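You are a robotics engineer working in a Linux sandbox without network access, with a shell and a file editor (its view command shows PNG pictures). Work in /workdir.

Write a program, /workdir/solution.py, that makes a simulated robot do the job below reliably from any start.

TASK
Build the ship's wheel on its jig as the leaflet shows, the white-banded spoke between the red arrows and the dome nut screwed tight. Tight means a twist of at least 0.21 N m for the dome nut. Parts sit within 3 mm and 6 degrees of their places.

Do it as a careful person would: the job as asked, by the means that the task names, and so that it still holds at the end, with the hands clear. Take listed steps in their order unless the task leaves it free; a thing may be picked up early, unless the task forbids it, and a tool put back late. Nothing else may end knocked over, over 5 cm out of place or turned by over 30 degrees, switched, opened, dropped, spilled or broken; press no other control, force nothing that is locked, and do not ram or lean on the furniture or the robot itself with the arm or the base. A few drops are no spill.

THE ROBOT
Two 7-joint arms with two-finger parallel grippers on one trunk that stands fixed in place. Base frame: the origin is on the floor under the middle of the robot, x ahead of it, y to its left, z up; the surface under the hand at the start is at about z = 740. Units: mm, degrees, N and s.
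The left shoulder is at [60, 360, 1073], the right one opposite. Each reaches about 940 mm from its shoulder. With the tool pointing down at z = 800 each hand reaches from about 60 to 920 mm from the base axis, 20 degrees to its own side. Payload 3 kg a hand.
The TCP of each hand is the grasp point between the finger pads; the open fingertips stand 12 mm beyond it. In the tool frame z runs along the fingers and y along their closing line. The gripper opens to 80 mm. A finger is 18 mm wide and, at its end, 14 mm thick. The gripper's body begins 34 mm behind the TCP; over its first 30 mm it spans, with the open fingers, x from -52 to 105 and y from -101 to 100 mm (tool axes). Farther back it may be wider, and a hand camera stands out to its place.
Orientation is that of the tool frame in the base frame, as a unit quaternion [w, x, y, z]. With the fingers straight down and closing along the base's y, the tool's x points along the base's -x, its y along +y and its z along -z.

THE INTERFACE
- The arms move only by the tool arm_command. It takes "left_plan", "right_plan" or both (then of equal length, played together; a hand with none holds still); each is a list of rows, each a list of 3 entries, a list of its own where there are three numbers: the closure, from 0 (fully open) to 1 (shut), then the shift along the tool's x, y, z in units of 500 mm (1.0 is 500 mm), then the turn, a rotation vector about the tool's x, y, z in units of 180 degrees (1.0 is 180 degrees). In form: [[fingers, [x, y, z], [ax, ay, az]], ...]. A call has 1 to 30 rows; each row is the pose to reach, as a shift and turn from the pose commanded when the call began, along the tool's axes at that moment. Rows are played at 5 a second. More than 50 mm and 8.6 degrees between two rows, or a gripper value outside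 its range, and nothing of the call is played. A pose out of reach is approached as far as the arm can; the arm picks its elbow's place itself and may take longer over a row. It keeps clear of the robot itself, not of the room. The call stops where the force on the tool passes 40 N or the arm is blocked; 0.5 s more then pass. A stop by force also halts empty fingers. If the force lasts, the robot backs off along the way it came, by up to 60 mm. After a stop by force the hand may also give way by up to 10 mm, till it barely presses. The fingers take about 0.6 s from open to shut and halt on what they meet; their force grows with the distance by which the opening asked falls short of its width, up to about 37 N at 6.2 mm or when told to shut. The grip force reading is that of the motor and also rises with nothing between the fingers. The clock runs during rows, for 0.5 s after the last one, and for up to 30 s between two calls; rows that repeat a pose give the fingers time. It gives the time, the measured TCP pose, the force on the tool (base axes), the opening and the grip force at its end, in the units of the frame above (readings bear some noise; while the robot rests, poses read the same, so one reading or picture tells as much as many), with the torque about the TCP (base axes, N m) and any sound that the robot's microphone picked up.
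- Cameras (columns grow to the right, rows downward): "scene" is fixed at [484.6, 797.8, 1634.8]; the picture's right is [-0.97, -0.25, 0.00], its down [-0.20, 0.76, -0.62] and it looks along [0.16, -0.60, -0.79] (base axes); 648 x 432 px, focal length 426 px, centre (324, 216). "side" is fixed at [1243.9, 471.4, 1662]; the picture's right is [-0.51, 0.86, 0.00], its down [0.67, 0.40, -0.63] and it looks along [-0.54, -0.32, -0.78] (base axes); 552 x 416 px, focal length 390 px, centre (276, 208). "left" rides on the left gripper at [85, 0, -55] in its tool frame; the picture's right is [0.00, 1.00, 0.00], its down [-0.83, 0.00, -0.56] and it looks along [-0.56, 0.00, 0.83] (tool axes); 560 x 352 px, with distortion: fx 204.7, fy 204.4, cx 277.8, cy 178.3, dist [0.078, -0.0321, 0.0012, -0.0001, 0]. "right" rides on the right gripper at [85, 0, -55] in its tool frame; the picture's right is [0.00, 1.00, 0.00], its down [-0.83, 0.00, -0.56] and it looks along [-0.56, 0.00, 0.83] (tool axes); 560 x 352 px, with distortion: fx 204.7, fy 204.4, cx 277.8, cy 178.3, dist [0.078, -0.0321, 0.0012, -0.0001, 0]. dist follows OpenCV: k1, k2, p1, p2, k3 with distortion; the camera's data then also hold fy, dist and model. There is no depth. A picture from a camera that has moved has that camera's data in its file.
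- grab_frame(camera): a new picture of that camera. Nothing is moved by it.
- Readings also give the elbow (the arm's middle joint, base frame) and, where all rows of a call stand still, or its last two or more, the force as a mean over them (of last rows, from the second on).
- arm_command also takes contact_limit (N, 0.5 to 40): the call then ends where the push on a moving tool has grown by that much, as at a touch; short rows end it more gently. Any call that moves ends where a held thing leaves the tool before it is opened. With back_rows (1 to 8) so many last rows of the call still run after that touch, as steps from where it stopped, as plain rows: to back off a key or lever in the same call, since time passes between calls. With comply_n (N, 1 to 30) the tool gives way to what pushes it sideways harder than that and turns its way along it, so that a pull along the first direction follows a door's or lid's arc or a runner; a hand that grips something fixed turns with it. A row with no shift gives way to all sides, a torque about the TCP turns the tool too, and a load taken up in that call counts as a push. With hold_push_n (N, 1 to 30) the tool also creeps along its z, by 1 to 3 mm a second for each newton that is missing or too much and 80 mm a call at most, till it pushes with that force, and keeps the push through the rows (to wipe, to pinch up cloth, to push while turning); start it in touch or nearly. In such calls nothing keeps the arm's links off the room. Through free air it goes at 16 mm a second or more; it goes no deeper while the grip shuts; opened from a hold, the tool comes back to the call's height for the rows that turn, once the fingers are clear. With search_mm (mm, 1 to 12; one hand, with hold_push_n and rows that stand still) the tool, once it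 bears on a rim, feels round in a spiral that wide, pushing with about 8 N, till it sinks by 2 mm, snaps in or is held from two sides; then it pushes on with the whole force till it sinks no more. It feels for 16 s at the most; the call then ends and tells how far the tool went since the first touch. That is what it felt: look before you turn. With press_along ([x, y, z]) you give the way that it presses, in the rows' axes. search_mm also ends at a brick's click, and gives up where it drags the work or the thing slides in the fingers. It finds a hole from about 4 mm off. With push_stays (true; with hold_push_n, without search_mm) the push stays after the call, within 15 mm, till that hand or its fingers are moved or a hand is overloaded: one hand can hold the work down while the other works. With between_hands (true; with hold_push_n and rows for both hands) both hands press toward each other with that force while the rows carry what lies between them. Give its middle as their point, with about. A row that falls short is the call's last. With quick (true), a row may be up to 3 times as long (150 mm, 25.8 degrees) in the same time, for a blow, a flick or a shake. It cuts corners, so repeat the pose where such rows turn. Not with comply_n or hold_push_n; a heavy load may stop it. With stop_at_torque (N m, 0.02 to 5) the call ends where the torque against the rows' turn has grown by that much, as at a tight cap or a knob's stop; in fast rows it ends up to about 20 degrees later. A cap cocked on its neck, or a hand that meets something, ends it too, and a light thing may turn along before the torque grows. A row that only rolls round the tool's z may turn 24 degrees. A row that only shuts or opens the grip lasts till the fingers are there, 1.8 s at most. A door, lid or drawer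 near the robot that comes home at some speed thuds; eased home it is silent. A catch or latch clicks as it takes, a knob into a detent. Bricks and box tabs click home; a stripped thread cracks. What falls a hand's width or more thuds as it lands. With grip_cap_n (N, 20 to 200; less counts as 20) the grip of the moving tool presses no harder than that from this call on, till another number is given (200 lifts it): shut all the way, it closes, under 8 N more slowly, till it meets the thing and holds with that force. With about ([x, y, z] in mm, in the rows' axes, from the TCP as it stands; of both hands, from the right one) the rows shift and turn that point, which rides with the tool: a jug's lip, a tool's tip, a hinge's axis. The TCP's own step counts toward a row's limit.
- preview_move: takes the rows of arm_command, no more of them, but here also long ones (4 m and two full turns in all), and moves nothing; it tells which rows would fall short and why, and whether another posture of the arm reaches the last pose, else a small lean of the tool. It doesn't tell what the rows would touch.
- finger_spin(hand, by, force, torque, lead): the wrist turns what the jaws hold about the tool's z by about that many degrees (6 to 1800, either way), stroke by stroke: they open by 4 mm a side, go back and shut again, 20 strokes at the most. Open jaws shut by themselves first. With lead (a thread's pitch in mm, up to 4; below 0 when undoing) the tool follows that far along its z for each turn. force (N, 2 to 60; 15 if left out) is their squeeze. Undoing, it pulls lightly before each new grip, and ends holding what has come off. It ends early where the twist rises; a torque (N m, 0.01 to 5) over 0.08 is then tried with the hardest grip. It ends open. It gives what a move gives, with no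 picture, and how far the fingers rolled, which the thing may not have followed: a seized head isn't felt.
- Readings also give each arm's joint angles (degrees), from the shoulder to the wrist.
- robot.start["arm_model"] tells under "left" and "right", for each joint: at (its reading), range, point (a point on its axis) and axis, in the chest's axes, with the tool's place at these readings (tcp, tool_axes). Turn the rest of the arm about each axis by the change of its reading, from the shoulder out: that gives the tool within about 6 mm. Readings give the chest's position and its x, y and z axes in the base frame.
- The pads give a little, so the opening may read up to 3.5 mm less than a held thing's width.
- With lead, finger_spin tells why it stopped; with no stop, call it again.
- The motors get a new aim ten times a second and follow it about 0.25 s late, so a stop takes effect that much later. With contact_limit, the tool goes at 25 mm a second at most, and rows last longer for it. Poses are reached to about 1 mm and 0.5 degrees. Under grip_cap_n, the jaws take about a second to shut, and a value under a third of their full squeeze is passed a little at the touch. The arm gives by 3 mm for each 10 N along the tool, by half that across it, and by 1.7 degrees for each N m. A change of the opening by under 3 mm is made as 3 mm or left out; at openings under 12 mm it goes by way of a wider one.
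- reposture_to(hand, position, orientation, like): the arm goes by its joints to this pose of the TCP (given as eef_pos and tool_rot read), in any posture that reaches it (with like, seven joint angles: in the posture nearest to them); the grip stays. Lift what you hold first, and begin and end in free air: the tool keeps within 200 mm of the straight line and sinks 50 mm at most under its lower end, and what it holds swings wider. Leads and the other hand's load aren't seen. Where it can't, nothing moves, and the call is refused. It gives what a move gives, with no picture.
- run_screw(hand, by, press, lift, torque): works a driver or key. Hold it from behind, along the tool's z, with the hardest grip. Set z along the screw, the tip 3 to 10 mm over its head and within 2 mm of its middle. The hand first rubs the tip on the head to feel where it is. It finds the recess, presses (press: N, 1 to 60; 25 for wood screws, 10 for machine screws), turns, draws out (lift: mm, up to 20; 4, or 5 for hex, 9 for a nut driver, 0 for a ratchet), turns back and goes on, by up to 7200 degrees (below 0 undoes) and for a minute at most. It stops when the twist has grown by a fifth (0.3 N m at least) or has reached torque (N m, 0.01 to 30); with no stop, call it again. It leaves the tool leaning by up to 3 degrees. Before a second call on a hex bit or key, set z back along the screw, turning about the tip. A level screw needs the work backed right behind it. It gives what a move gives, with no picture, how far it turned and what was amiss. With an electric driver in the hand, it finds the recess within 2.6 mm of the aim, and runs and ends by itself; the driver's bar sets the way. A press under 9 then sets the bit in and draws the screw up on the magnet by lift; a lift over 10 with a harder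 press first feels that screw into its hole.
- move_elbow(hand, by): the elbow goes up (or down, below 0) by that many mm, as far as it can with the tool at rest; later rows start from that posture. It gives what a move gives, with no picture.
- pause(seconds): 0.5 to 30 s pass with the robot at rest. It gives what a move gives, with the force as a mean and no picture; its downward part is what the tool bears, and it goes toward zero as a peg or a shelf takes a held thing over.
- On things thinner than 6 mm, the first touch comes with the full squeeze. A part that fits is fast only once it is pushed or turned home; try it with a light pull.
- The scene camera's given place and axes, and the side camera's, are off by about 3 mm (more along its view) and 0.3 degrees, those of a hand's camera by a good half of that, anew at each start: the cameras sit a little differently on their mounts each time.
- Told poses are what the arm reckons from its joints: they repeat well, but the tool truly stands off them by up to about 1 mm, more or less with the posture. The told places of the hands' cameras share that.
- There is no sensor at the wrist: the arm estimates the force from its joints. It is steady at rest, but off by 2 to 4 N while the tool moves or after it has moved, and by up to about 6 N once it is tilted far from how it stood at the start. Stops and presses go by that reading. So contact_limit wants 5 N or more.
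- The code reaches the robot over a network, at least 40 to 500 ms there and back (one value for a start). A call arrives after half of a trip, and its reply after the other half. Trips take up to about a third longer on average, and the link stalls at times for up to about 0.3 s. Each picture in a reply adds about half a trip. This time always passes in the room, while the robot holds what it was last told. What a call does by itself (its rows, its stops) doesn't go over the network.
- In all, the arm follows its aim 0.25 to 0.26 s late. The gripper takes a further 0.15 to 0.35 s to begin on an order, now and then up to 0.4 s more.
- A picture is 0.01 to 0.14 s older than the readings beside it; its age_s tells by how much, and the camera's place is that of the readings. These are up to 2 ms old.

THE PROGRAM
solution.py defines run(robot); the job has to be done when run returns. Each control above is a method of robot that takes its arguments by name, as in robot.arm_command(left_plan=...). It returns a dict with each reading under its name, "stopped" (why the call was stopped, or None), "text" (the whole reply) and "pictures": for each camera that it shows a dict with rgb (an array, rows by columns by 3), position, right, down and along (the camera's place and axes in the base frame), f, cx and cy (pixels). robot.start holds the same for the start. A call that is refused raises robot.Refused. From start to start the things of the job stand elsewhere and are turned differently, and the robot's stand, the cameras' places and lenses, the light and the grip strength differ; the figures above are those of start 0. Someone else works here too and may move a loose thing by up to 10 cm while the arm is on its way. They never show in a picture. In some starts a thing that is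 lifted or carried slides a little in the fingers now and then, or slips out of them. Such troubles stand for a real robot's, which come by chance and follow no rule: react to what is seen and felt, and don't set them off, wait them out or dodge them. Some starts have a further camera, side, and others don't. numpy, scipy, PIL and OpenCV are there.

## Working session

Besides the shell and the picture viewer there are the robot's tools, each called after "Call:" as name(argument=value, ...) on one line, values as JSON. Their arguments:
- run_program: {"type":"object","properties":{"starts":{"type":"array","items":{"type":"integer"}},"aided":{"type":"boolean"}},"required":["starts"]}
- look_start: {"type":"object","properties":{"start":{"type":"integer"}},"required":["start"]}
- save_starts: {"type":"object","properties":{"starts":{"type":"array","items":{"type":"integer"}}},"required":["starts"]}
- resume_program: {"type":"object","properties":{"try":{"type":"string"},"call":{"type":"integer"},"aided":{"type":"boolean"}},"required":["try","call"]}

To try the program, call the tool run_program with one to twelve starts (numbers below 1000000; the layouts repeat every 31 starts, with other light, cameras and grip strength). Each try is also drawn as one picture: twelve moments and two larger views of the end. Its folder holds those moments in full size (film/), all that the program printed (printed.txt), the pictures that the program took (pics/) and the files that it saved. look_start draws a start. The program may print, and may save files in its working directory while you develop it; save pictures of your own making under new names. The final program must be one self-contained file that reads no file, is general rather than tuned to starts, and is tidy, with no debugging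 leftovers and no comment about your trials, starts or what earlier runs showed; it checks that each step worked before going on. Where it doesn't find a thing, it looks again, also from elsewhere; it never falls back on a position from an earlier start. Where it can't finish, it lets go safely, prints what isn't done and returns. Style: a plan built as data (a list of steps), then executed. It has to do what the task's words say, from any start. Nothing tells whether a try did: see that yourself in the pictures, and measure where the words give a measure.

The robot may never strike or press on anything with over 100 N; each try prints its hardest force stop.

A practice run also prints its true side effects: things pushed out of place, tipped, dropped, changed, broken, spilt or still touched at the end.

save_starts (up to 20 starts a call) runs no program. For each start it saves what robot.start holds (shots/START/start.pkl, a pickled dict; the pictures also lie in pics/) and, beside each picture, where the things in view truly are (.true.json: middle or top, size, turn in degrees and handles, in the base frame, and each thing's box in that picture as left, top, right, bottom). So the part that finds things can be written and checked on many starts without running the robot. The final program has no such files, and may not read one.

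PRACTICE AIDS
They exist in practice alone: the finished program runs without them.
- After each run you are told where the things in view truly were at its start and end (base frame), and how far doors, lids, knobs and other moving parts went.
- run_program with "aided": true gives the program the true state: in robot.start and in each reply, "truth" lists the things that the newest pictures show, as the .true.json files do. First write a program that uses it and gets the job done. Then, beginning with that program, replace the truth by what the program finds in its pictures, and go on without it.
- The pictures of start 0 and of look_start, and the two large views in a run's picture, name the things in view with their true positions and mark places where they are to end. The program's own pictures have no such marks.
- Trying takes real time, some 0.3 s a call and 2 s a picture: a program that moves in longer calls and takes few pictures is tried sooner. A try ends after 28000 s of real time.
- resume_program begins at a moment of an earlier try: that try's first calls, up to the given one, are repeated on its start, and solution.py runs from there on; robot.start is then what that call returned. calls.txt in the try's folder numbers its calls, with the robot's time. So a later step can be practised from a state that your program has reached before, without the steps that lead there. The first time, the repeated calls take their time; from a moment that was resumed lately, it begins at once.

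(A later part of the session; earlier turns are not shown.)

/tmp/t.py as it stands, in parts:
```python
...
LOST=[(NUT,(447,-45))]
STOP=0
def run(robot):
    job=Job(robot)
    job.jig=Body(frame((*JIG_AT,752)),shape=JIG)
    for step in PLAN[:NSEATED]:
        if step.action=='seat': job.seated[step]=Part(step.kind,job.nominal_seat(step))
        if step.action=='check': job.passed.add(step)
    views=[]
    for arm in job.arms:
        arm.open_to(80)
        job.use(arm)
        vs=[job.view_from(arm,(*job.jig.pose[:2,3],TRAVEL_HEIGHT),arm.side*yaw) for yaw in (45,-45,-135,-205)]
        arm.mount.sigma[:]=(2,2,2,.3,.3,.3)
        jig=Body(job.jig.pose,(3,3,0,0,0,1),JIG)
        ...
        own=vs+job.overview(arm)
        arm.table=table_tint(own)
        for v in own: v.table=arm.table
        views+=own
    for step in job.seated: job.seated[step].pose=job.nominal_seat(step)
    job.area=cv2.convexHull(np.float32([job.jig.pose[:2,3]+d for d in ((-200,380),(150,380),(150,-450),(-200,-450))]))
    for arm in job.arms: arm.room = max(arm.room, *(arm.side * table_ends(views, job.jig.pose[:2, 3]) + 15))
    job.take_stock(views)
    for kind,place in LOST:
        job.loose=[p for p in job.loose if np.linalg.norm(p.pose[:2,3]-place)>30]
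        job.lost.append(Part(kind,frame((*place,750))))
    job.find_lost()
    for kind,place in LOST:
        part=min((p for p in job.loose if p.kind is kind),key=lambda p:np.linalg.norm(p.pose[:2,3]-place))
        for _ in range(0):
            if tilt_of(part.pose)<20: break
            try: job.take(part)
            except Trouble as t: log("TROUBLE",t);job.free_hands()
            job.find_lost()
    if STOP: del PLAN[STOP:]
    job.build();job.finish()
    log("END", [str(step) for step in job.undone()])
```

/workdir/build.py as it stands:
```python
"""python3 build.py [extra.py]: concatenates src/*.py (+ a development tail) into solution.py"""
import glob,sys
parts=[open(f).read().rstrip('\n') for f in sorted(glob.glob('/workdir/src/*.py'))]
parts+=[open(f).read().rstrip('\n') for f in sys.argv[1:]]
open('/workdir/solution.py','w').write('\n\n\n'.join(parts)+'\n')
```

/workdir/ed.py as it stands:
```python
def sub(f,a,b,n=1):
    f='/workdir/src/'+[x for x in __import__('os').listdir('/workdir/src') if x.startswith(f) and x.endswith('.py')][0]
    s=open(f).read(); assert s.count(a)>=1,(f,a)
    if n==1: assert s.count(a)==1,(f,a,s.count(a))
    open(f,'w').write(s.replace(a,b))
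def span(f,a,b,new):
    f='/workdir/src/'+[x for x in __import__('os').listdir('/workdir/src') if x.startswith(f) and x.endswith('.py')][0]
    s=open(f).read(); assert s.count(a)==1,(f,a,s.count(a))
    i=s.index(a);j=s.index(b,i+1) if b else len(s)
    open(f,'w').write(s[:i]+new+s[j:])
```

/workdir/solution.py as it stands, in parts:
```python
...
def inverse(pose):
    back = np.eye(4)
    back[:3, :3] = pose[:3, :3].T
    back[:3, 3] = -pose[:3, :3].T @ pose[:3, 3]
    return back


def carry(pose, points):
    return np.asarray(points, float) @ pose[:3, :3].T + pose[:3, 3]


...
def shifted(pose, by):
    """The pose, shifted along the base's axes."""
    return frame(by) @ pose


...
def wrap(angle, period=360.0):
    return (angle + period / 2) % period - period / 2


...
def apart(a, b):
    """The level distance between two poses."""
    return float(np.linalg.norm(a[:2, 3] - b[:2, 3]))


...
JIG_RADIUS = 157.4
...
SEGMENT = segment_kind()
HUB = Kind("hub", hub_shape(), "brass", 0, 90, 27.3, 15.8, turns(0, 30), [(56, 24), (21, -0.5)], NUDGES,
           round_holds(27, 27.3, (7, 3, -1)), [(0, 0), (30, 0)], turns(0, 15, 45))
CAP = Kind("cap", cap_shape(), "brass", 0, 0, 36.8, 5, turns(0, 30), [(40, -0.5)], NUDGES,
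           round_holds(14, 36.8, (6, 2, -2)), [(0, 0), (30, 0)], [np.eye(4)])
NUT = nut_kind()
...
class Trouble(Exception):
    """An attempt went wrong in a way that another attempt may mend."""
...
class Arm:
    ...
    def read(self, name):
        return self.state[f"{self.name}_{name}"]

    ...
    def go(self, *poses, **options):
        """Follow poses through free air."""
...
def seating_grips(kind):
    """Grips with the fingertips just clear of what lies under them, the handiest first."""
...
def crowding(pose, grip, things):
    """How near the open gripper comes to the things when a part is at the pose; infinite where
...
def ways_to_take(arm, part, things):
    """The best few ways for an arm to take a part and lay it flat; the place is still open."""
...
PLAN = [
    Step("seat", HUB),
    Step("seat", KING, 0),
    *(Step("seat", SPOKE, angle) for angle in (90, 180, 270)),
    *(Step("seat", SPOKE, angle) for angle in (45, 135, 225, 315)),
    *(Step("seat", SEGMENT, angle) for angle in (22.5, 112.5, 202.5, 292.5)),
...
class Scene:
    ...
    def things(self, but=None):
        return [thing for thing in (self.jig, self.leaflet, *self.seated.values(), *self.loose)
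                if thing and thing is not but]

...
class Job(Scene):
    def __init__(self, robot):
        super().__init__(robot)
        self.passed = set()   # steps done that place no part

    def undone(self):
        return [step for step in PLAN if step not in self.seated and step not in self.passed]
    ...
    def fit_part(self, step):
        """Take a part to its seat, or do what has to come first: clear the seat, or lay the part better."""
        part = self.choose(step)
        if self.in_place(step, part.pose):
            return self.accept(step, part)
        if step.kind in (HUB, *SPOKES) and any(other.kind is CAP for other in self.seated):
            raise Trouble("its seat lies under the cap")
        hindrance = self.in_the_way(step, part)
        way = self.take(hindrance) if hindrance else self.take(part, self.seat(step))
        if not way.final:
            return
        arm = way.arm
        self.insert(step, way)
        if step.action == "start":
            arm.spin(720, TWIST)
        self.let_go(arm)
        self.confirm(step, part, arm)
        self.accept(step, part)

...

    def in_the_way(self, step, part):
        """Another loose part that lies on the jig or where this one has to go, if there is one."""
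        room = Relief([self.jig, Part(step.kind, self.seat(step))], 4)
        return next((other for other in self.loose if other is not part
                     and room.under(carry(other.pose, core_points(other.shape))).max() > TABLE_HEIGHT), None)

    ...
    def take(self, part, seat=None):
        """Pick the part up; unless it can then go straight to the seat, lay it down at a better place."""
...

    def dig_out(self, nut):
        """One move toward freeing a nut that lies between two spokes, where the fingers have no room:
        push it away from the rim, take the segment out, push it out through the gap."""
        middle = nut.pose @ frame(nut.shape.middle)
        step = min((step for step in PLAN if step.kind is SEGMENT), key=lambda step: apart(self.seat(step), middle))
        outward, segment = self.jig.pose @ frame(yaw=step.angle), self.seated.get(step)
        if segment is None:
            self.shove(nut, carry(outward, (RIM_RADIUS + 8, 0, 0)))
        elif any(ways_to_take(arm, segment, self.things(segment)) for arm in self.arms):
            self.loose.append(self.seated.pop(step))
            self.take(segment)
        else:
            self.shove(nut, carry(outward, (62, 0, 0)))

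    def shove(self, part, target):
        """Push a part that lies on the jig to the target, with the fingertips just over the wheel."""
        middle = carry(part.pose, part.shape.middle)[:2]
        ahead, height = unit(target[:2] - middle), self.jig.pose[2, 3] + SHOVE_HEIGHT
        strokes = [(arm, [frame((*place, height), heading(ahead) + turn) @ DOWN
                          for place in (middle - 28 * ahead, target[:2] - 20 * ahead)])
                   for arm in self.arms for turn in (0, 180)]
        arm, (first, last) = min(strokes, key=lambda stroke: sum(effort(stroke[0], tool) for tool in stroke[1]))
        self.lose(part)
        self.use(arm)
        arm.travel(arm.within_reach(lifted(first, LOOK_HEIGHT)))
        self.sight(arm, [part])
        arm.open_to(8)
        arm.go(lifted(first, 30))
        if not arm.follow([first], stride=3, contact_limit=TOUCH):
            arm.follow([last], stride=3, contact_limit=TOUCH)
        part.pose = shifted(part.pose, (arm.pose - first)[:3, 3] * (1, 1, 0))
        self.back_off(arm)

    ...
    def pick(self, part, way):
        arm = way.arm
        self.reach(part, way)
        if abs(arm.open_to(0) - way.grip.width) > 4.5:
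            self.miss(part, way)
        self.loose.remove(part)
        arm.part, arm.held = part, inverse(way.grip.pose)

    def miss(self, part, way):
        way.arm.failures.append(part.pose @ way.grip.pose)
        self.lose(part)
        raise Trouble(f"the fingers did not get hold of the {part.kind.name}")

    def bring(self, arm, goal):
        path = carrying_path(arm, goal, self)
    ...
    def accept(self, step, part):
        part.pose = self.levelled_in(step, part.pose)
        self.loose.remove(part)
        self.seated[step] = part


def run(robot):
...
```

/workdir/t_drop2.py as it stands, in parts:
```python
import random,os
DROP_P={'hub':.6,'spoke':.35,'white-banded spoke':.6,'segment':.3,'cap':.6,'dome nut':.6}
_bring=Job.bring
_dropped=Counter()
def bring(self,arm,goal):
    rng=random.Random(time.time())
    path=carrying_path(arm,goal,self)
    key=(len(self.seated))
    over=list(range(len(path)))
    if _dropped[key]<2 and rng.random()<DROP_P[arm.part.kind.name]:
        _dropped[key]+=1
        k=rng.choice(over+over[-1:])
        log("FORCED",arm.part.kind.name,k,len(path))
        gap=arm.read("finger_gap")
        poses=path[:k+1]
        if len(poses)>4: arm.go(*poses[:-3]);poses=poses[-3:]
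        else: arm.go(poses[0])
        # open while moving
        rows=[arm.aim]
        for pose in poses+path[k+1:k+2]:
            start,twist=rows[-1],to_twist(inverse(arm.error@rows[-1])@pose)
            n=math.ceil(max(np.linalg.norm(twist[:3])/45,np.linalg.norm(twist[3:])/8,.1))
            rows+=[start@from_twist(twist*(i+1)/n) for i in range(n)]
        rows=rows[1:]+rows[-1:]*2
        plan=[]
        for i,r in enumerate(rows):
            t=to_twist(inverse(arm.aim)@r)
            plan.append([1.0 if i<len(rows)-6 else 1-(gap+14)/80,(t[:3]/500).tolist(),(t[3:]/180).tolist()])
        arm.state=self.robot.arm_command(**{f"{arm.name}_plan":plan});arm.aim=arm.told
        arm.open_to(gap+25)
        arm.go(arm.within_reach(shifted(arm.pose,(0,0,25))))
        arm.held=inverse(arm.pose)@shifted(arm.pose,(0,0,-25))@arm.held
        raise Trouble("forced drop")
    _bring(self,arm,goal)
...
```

View /tmp/m1.png

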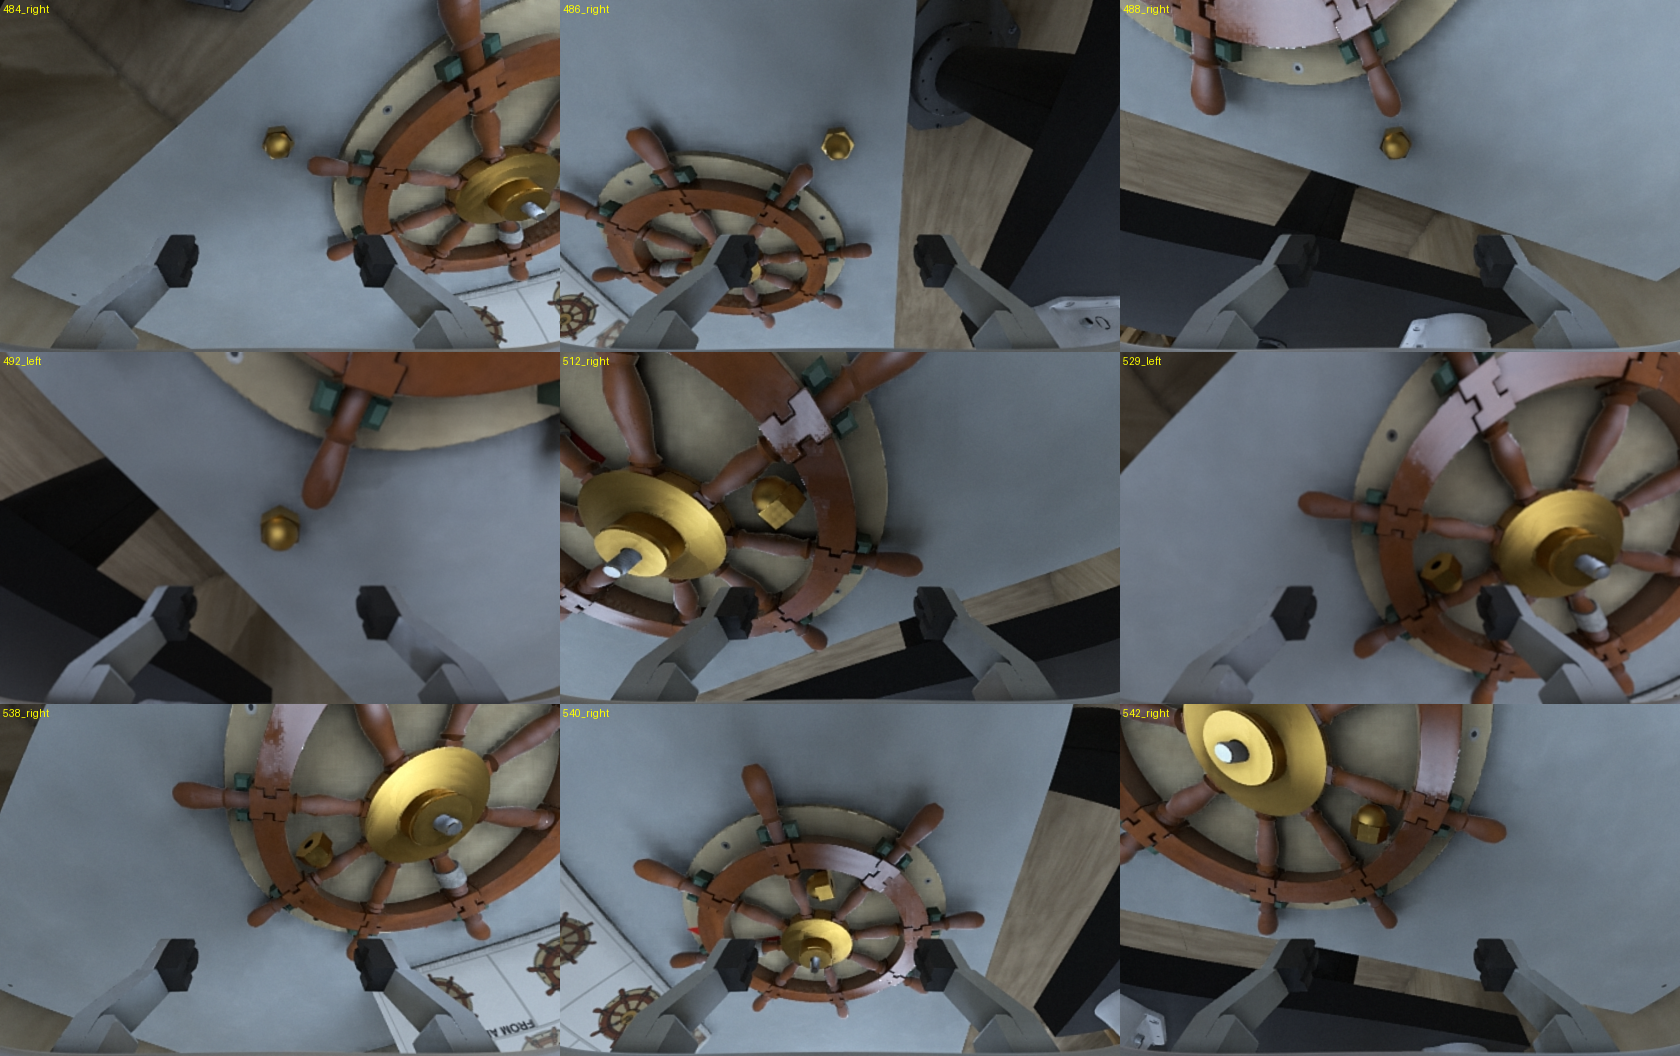

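```bash
cd /workdir && cp -r src src_042 && python3 - <<'EOF'
from ed import *
sub('i','''        self.passed = set()   # steps done that place no part
''','''        self.passed = set()   # steps done that place no part
        self.shoves = 0       # by which a nut in the wheel was pushed away from the rim
''')
sub('i','''        if step.kind in (HUB, *SPOKES) and any(other.kind is CAP for other in self.seated):
            raise Trouble("its seat lies under the cap")
''','''        if cover := self.covering(step):
            return self.take_off(cover)
''')
sub('i','''    def in_the_way(self, step, part):''','''    def covering(self, step):
        """The last step whose part has to come off again before this spoke can go in, if there is one."""
        return next((other for other in reversed(PLAN) if other in self.seated and step.kind in SPOKES and (
            other.kind in (CAP, NUT) or other.kind is SEGMENT and abs(wrap(other.angle - step.angle)) < 30)), None)

    def in_the_way(self, step, part):''')
sub('i','''    def dig_out(self, nut):''','''    def take_off(self, step):
        if step.kind is NUT:
            raise Trouble("the dome nut is already on")
        self.loose.append(self.seated.pop(step))
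        self.take(self.loose[-1])

    def dig_out(self, nut):''')
span('i','''        elif any(ways_to_take(arm, segment, self.things(segment)) for arm in self.arms):''','''    def shove(self''','''        elif self.shoves < 4 and crowding(segment.pose, seating_grips(SEGMENT)[0], [nut]) > 6:
            self.shoves += 1
            self.shove(nut, carry(outward, (62, 0, 0)))
        else:
            self.shoves = 0
            self.take_off(step)

''')
sub('i','''        arm.part, arm.held = part, inverse(way.grip.pose)
''','''        arm.part, arm.held = part, inverse(way.grip.pose)
        if part.kind is SEGMENT and apart(part.pose, self.jig.pose) < JIG_RADIUS:
            self.ease_out(arm)

    def ease_out(self, arm):
        """Lift a segment slowly and in small circles, so that the spokes which it touches stay behind."""
        arm.go(*[shifted(arm.pose, (0.7 * math.cos(rise), 0.7 * math.sin(rise), rise)) for rise in range(1, 25)])
''')
sub('i','''        self.seated[step] = part
''','''        self.seated[step] = part
        self.passed -= set(PLAN[PLAN.index(step):])
''')
s=open('t_resume.py').read()
i=s.index("    for kind,place in LOST:\n        part=min(");j=s.index("    if STOP:")
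open('t_resume2.py','w').write(s[:i]+s[j:])
EOF
sed -e 's/%JIG%/(585,70)/; s/%N%/19/; s/%LOST%/[(NUT,(555,-5))]/; s/%STOP%/0/' t_resume2.py > /tmp/t.py && python3 build.py devtail.py /tmp/t.py && python3 -c "import ast;ast.parse(open('solution.py').read())" && echo ok
```

```text
ok
```

Call:
resume_program(try="042_start1000", call=451)

```text
start 1000: the program ran to its end; ended at 1332 s after 177 calls; force stops 0; side effects: none; picture: runs/043_start1000/film.png
truly, at the start (base frame, mm): wheel hub middle [729.0, -98.0, 758.0], turned 33.0 degrees; wheel spoke middle [631.0, 463.0, 751.0], turned 87.0 degrees; rim segment middle [388.0, -159.0, 750.0], turned 3.0 degrees; wheel spoke middle [491.0, 367.0, 751.0], turned -88.0 degrees; rim segment middle [407.0, -361.0, 750.0], turned -1.0 degrees; king spoke middle [539.0, 414.0, 751.0], turned 90.0 degrees; rim segment middle [463.0, -169.0, 750.0], turned 176.0 degrees; wheel spoke middle [743.0, 397.0, 751.0], turned 95.0 degrees; rim segment middle [473.0, -302.0, 750.0], turned 6.0 degrees; wheel spoke middle [383.0, 313.0, 751.0], turned 81.0 degrees; rim segment middle [529.0, -173.0, 750.0], turned 15.0 degrees; wheel spoke middle [584.0, 386.0, 751.0], turned -90.0 degrees; rim segment middle [505.0, -410.0, 750.0], turned 31.0 degrees; wheel spoke middle [681.0, 385.0, 751.0], turned -88.0 degrees; rim segment middle [624.0, -176.0, 750.0], turned 158.0 degrees; wheel spoke middle [448.0, 414.0, 751.0], turned 90.0 degrees
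truly, at the end (base frame, mm): wheel hub middle [585.0, 70.0, 770.0], turned 90.0 degrees; wheel spoke middle [658.0, -3.0, 763.0], turned -45.0 degrees; rim segment middle [693.0, 115.0, 762.0], turned 23.0 degrees; wheel spoke middle [585.0, -33.0, 763.0], turned -90.0 degrees; rim segment middle [630.0, 178.0, 762.0], turned 67.0 degrees; king spoke middle [689.0, 70.0, 763.0], turned 0.0 degrees; rim segment middle [477.0, 26.0, 762.0], turned -158.0 degrees; wheel spoke middle [512.0, 143.0, 763.0], turned 135.0 degrees; rim segment middle [693.0, 25.0, 762.0], turned -23.0 degrees; wheel spoke middle [658.0, 143.0, 763.0], turned 45.0 degrees; rim segment middle [630.0, -38.0, 762.0], turned -68.0 degrees; wheel spoke middle [482.0, 70.0, 763.0], turned -180.0 degrees; rim segment middle [477.0, 115.0, 762.0], turned 158.0 degrees; wheel spoke middle [511.0, -3.0, 763.0], turned -135.0 degrees; rim segment middle [541.0, 179.0, 762.0], turned 112.0 degrees; wheel spoke middle [585.0, 174.0, 763.0], turned 90.0 degrees
```

```bash
cd /workdir && ./R 043; cat runs/043_start1000/printed.txt; grep -E "^ shove|^ search|^ way|TROUBLE|STEP|^ confirm|^ spin|END" runs/043_start1000/log.txt | cut -c1-220
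```

```text
== 043_start1000 missing {'dome nut': 1} ?dom(549,-10,765 t90 0.82) |nut + ?dom(551,15,765 t89 0.80) relayl4 |g247.5 ?seg(399,-78,750 t0 0.93) + ?dom(527,-44,765 t90 0.87) relayr41 + ?dom(480,-134,740 t0 0.89) |nut F2.1 |check END []
 search dome nut [555.  -5.] [549.24 -10.06 765.93  -2.17  90.57   3.24] 0.82
STEP start the dome nut
 way None
 shove [549.23 -10.07 765.93] [560.99  14.54 752.  ] False [-0.08 -0.02 -0.35  0.12  0.17  0.21] [0.6, -2.1, -1.4]
STEP start the dome nut
 search dome nut [547.16  21.64] [551.32  15.8  765.83   5.7   89.29  -5.65] 0.8
 way None
 way left 3 ('relay', array([400., -80.]), 0, array([  -0.,   -0.,    5., -127.,  127.,    0.]), 25.7) [538.92 -38.66] lean 0 [109.  31.  17.] [123.  22.  30.]
 way left 4 ('relay', array([400., -80.]), 0, array([  -0.,   -0.,    5., -127.,  127.,    0.]), 25.7) [539.59 -39.88] lean 0 [109.  31.  19.] [123.  22.  31.]
STEP seat the segment at 247.5 degrees
 search segment [399.9  -80.08] [ 399.09  -78.37  750.     -0.     -0.   -110.99] 0.93
 way None
 shove [551.34  15.79 765.82] [535.85 -46.05 752.  ] False [-0.24  0.11 -0.45  0.14  0.16 -0.18] [-0.7, -0.7, 2.0]
STEP seat the segment at 247.5 degrees
 search dome nut [519.19 -51.34] [527.05 -44.01 765.8    9.26  89.94  -9.89] 0.87
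 way right 41 ('relay', array([ 480., -140.]), 12, array([ -8.,   0.,  11., 156.,   0.,  90.]), 32) [527.05 -44.01] lean 30 [ 101.   60. -140.] [126.  42. -58.]
 way right 41 ('relay', array([ 480., -140.]), 12, array([ -8.,   0.,  11., 156.,   0.,  90.]), 32) [528.   -44.88] lean 30 [ 101.   60. -141.] [126.  41. -58.]
STEP seat the segment at 247.5 degrees
 search dome nut [ 479.95 -140.62] [ 480.16 -134.17  740.      0.      0.     28.43] 0.89
 way left 2 final [399.08 -78.34] lean 0 [124.  22.  31.] [109.  31.  17.]
 way left 2 final [399.68 -80.61] lean 0 [123.  22.  32.] [109.  31.  17.]
 confirm [-0.28 -0.73 -1.36  1.82 -0.09 -0.39] 0.9
STEP check the wheel
STEP start the dome nut
 way right 1 final [ 480.15 -134.17] lean 0 [139.  14. -30.] [ 96.  41. -21.]
 way right 1 final [ 480.22 -135.71] lean 0 [139.  13. -31.] [ 96.  41. -51.]
 spin ['t: 1126.5', 'fingers rolled: 720.0', 'strokes: 5'] [584.8   71.29 815.62] 42.8
 confirm [-0.85 -0.27  7.32  0.83  0.24 -0.  ] 0.74
STEP tighten the dome nut
 spin ['t: 1208.8', 'fingers rolled: 1070.0', 'strokes: 7'] [585.   70.6 809.1] 42.8
 spin ['t: 1268.4', 'fingers rolled: 575.0', 'strokes: 6', 'stopped: the twist at the wrist rose to the torque asked for'] [584.7  71.2 807.1] 43.0
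 spin ['t: 1278.4', 'fingers rolled: 90.0', 'strokes: 2'] [584.3  70.8 807.6] 43.8
 spin ['t: 1294.1', 'fingers rolled: 29.0', 'strokes: 2', 'stopped: the twist at the wrist rose to the torque asked for'] [584.4  71.  807.7] 48.8
 spin ['t: 1308.3', 'fingers rolled: 1.0', 'strokes: 2', 'stopped: the twist at the wrist rose to the torque asked for'] [585.2  71.2 807.6] 43.0
 confirm [ 0.76  0.58  0.26  0.66 -0.58  0.  ] 0.84
STEP check the wheel
END []
```

View /workdir/runs/043_start1000/film.png

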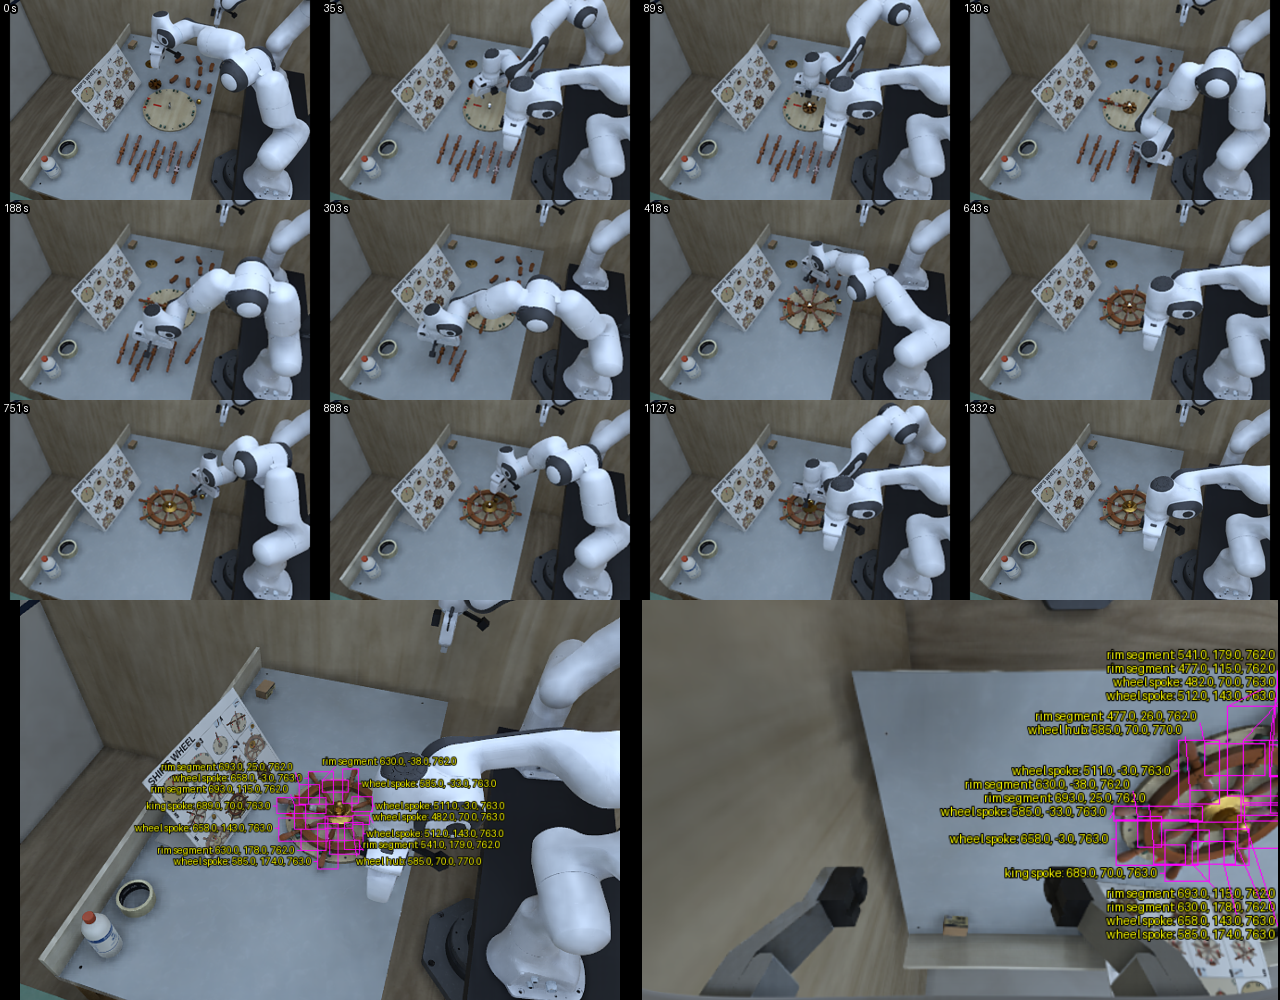

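```bash
cd /workdir && sed -e 's/%JIG%/(585,70)/; s/%N%/19/; s/%LOST%/[(NUT,(555,-5))]/; s/%STOP%/0/' t_resume2.py | sed -e "s/if step.action=='seat': job/if step.action=='seat' and step.angle not in (225,247.5): job/" > /tmp/t.py && python3 build.py devtail.py /tmp/t.py && echo ok
```

```text
ok
```

Call:
resume_program(try="042_start1000", call=515)

```text
start 1000: the program ran to its end; ended at 1776 s after 347 calls; force stops 1, the hardest at 40 N; side effects: none; picture: runs/044_start1000/film.png
truly, at the start (base frame, mm): wheel hub middle [729.0, -98.0, 758.0], turned 33.0 degrees; wheel spoke middle [631.0, 463.0, 751.0], turned 87.0 degrees; rim segment middle [388.0, -159.0, 750.0], turned 3.0 degrees; wheel spoke middle [491.0, 367.0, 751.0], turned -88.0 degrees; rim segment middle [407.0, -361.0, 750.0], turned -1.0 degrees; king spoke middle [539.0, 414.0, 751.0], turned 90.0 degrees; rim segment middle [463.0, -169.0, 750.0], turned 176.0 degrees; wheel spoke middle [743.0, 397.0, 751.0], turned 95.0 degrees; rim segment middle [473.0, -302.0, 750.0], turned 6.0 degrees; wheel spoke middle [383.0, 313.0, 751.0], turned 81.0 degrees; rim segment middle [529.0, -173.0, 750.0], turned 15.0 degrees; wheel spoke middle [584.0, 386.0, 751.0], turned -90.0 degrees; rim segment middle [505.0, -410.0, 750.0], turned 31.0 degrees; wheel spoke middle [681.0, 385.0, 751.0], turned -88.0 degrees; rim segment middle [624.0, -176.0, 750.0], turned 158.0 degrees; wheel spoke middle [448.0, 414.0, 751.0], turned 90.0 degrees
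truly, at the end (base frame, mm): wheel hub middle [585.0, 70.0, 770.0], turned 90.0 degrees; wheel spoke middle [658.0, -3.0, 763.0], turned -45.0 degrees; rim segment middle [693.0, 115.0, 762.0], turned 23.0 degrees; wheel spoke middle [586.0, -33.0, 763.0], turned -90.0 degrees; rim segment middle [630.0, 178.0, 762.0], turned 67.0 degrees; king spoke middle [689.0, 70.0, 763.0], turned 0.0 degrees; rim segment middle [477.0, 26.0, 762.0], turned -157.0 degrees; wheel spoke middle [512.0, 143.0, 763.0], turned 135.0 degrees; rim segment middle [693.0, 25.0, 762.0], turned -23.0 degrees; wheel spoke middle [658.0, 143.0, 763.0], turned 45.0 degrees; rim segment middle [630.0, -38.0, 762.0], turned -67.0 degrees; wheel spoke middle [482.0, 70.0, 763.0], turned 180.0 degrees; rim segment middle [477.0, 115.0, 762.0], turned 158.0 degrees; wheel spoke middle [512.0, -3.0, 763.0], turned -135.0 degrees; rim segment middle [541.0, 179.0, 762.0], turned 112.0 degrees; wheel spoke middle [585.0, 174.0, 763.0], turned 90.0 degrees
seat the spoke at 225 degrees: no spoke was in sight
seat the spoke at 225 degrees: the cap is no longer where it was
seat the spoke at 225 degrees: the spoke slipped out of the fingers
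start the dome nut: the dome nut slipped out of the fingers
```

```bash
cd /workdir && ./R 044; cat runs/044_start1000/printed.txt; grep -E "^ shove|^ search|^ way|TROUBLE|STEP|^ confirm|^ spin|END|^stock" runs/044_start1000/log.txt | cut -c1-200
```

```text
== 044_start1000 missing {'spoke': 1, 'dome nut': 1} ?dom(548,-9,765 t90 0.84) |s225 missing {'dome nut': 1} !no spoke was in sight + ?dom(548,-10,765 t89 0.84) relayl1 !cap is no longer where it was + ?cap(586,72,784 t21 0.85) relayl10 + ?seg(398,-78,750 t0 0.90) relayl59 + ?dom(479,284,740 t0 0.84) relayl8 + ?cap(739,261,740 t0 0.86) relayr15 + ?spo(519,-198,751 t0 0.90) !SLIP + drop(r122,z57) ?spo(508,-70,761 t94 0.88) relayr52 + ?spo(538,-199,751 t0 0.91) |nut !SLIP + drop(r98,z32) ?dom(527,232,753 t90 0.85) relayl65 + ?dom(542,303,740 t0 0.79) |check END []
seat the spoke at 225 degrees: no spoke was in sight
seat the spoke at 225 degrees: the cap is no longer where it was
seat the spoke at 225 degrees: the spoke slipped out of the fingers
start the dome nut: the dome nut slipped out of the fingers
stock [('seg', 502, -141)] missing {'spoke': 1, 'dome nut': 1}
 search dome nut [555.  -5.] [548.98  -9.96 765.93  -2.86  90.3    3.74] 0.84
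STEP seat the spoke at 225 degrees
stock [('seg', 500, -140), ('spo', 461, -112)] missing {'dome nut': 1}
TROUBLE no spoke was in sight
STEP seat the spoke at 225 degrees
 search dome nut [584.7   71.98] [548.97 -10.16 765.32  -2.98  89.87   3.56] 0.84
 way left 1 ('relay', array([740., 260.]), 0, array([   0.,   -0.,   20.,  -90., -156.,   -0.]), 36.8) [584.7   71.98] lean 0 [115.  30. -31.] [ 92.  39. -52.]
TROUBLE the cap is no longer where it was
STEP seat the spoke at 225 degrees
 search cap [584.7   71.98] [586.65  72.46 784.42  -7.39  20.65   0.17] 0.85
 way left 10 ('relay', array([400., -80.]), 0, array([  -0.,   -0.,   13., -127.,  127.,    0.]), 25.7) [474.11  26.42] lean 0 [129.  21. -29.] [124.  23. -15.]
 way left 10 ('relay', array([400., -80.]), 0, array([  -0.,   -0.,   13., -127.,  127.,    0.]), 25.7) [475.42  25.69] lean 0 [129.  22. -30.] [124.  23. -16.]
STEP seat the spoke at 225 degrees
 search segment [399.52 -80.11] [ 398.69  -78.87  750.     -0.     -0.   -159.49] 0.9
 way left 60 ('relay', array([480., 280.]), 36, array([ -6.,   0.,   7., 127.,   0., 127.]), 32) [549.34  -9.66] lean 1 [ 110.   32. -138.] [146.  15.  65.]
 way left 59 ('relay', array([480., 280.]), 36, array([ -6.,   0.,   7., 127.,   0., 127.]), 32) [550.14 -11.62] lean 0 [ 110.   31. -138.] [146.  16.  66.]
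STEP seat the spoke at 225 degrees
 search dome nut [479.72 279.97] [479.23 284.91 740.     0.     0.   -85.04] 0.84
 way left 8 ('relay', array([740., 260.]), 0, array([   0.,   -0.,   20.,  -90., -156.,   -0.]), 36.8) [586.65  72.47] lean 22 [100.  56. -36.] [ 92.  39. -52.]
 way left 8 ('relay', array([740., 260.]), 0, array([   0.,   -0.,   20.,  -90., -156.,   -0.]), 36.8) [587.42  70.8 ] lean 22 [100.  56. -36.] [ 92.  39. -51.]
STEP seat the spoke at 225 degrees
 search cap [739.71 260.35] [739.   261.55 740.     0.     0.     0.92] 0.86
 way right 15 ('relay', array([ 520., -200.]), 0, array([-41.,   0.,   4., 180.,   0.,   0.]), 15.8) [ 460.39 -111.56] lean 14 [133.  16. -18.] [129.  19.   7.]
 way right 15 ('relay', array([ 520., -200.]), 0, array([-41.,   0.,   4., 180.,   0.,   0.]), 15.8) [ 460.66 -113.33] lean 14 [133.  16. -18.] [129.  19.   7.]
STEP seat the spoke at 225 degrees
 search spoke [ 520.25 -200.33] [ 519.34 -198.28  751.     -0.     -0.   -168.25] 0.9
 way right 3 final [ 519.34 -198.28] lean 0 [ 137.   15. -172.] [ 123.   24. -187.]
 way right 3 final [ 519.98 -200.32] lean 0 [ 137.   15. -173.] [ 123.   24. -187.]
TROUBLE the spoke slipped out of the fingers
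STEP seat the spoke at 225 degrees
 search spoke [499.9  -15.93] [508.27 -70.3  761.61 -25.54 110.28 -95.46] 0.88
 way right 52 ('relay', array([ 540., -200.]), 6, array([ -0., -18.,  10., -91., -91., -52.]), 29.8) [508.33 -70.36] lean 36 [ 130.   22. -119.] [103.  69. -46.]
 way right 52 ('relay', array([ 540., -200.]), 6, array([ -0., -18.,  10., -91., -91., -52.]), 29.8) [508.93 -71.46] lean 36 [ 130.   22. -119.] [103.  69. -46.]
STEP seat the spoke at 225 degrees
 search spoke [ 539.89 -200.05] [ 538.64 -199.77  751.      0.      0.    168.09] 0.91
 way right 3 final [ 538.64 -199.77] lean 0 [ 134.   16. -150.] [ 123.   24. -187.]
 way right 4 final [ 538.69 -201.36] lean 0 [ 134.   16. -150.] [ 123.   24. -187.]
 confirm [-0.75  0.09  0.41 -0.46 -0.28 -0.02] 0.89
STEP seat the segment at 202.5 degrees
 way left 1 final [398.49 -79.3 ] lean 0 [124.  22. -17.] [129.  21. -28.]
 way left 1 final [399.61 -81.84] lean 0 [123.  22. -17.] [129.  21. -28.]
 confirm [-0.68 -0.35 -1.12  0.9  -0.07  0.72] 0.89
STEP seat the segment at 247.5 degrees
 way right 2 final [ 500.54 -140.03] lean 0 [ 136.   15. -132.] [ 119.   26. -123.]
 way right 2 final [ 500.97 -141.91] lean 0 [ 136.   15. -133.] [ 119.   26. -123.]
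 confirm [-1.24  0.24 -0.95 -1.1  -1.    0.32] 0.92
STEP check the wheel
STEP seat the cap
 way left 0 final [739.   261.55] lean 0 [ 92.  39. -51.] [115.  30. -61.]
 way left 0 final [740.01 260.22] lean 0 [ 91.  39. -50.] [115.  30. -61.]
 confirm [ 0.68  0.03  0.44 -0.18 -0.1  -0.  ] 0.89
STEP start the dome nut
 way left 3 final [479.22 284.93] lean 0 [148.   8. -45.] [116.  32. -31.]
 way left 3 final [479.2  284.12] lean 0 [148.   8. -45.] [116.  32. -31.]
TROUBLE the dome nut slipped out of the fingers
STEP start the dome nut
 search dome nut [540.41 159.83] [527.52 232.24 753.86 -96.86  46.73  96.36] 0.85
 way left 58 ('relay', array([540., 300.]), 36, array([ -9.,   0.,   7., 127.,   0., 127.]), 32) [527.5  232.24] lean 0 [139.  14. -37.] [103.  75.  37.]
 way left 65 ('relay', array([540., 300.]), 36, array([ -9.,   0.,   7., 127.,   0., 127.]), 32) [527.86 230.68] lean 0 [139.  15. -37.] [103.  75.  37.]
STEP start the dome nut
 search dome nut [540.06 299.76] [542.84 303.36 740.     0.     0.   -22.08] 0.79
 way left 1 final [542.87 303.34] lean 0 [137.  15. -45.] [116.  32. -31.]
 way left 1 final [543.62 302.41] lean 0 [137.  15. -45.] [116.  32. -31.]
 spin ['t: 1614.9', 'stops so far: 1, the hardest at 40 N', 'fingers rolled: 720.0', 'strokes: 5'] [584.85  72.35 813.58] 42.8
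 confirm [ 0.12  0.27  5.    0.93 -0.58  0.  ] 0.75
STEP tighten the dome nut
 spin ['t: 1698.8', 'stops so far: 1, the hardest at 40 N', 'fingers rolled: 1090.0', 'strokes: 7'] [585.5  70.5 808.4] 42.6
 spin ['t: 1737.8', 'stops so far: 1, the hardest at 40 N', 'fingers rolled: 312.0', 'strokes: 4', 'stopped: the twist at the wrist rose to the torque asked for'] [585.3  70.5 807.6] 42.6
 spin ['t: 1751.2', 'stops so far: 1, the hardest at 40 N', 'fingers rolled: 1.0', 'strokes: 2', 'stopped: the twist at the wrist rose to the torque asked for'] [585.4  70.4 807.5] 42.6
 confirm [ 0.76 -0.29  0.49 -0.05 -0.48 -0.  ] 0.82
STEP check the wheel
END []
```

```bash
cd /workdir && grep -E "cmd.*(force on the tool passed|40 N|blocked)" runs/044_start1000/log.txt | cut -c1-200 | head; python3 - <<'EOF'
s=open('/workdir/t_drop2.py').read()
s=s.replace("DROP_P={'hub':.6,'spoke':.35,'white-banded spoke':.6,'segment':.3,'cap':.6,'dome nut':.6}","DROP_P={'hub':0,'spoke':0,'white-banded spoke':0,'segment':0,'cap':0,'dome nut':1}")
s=s.replace("    over=list(range(len(path)))\n","    over=[k for k in range(len(path)) if 45<apart(path[k],self.jig.pose)<125] if apart(goal,self.jig.pose)<5 else []\n")
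s=s.replace("if _dropped[key]<2 and","if over and _dropped[key]<2 and").replace("over+over[-1:]","over")
open('/workdir/t_drop3.py','w').write(s)
EOF
python3 build.py devtail.py t_drop3.py && echo ok
```

```text
ok
```

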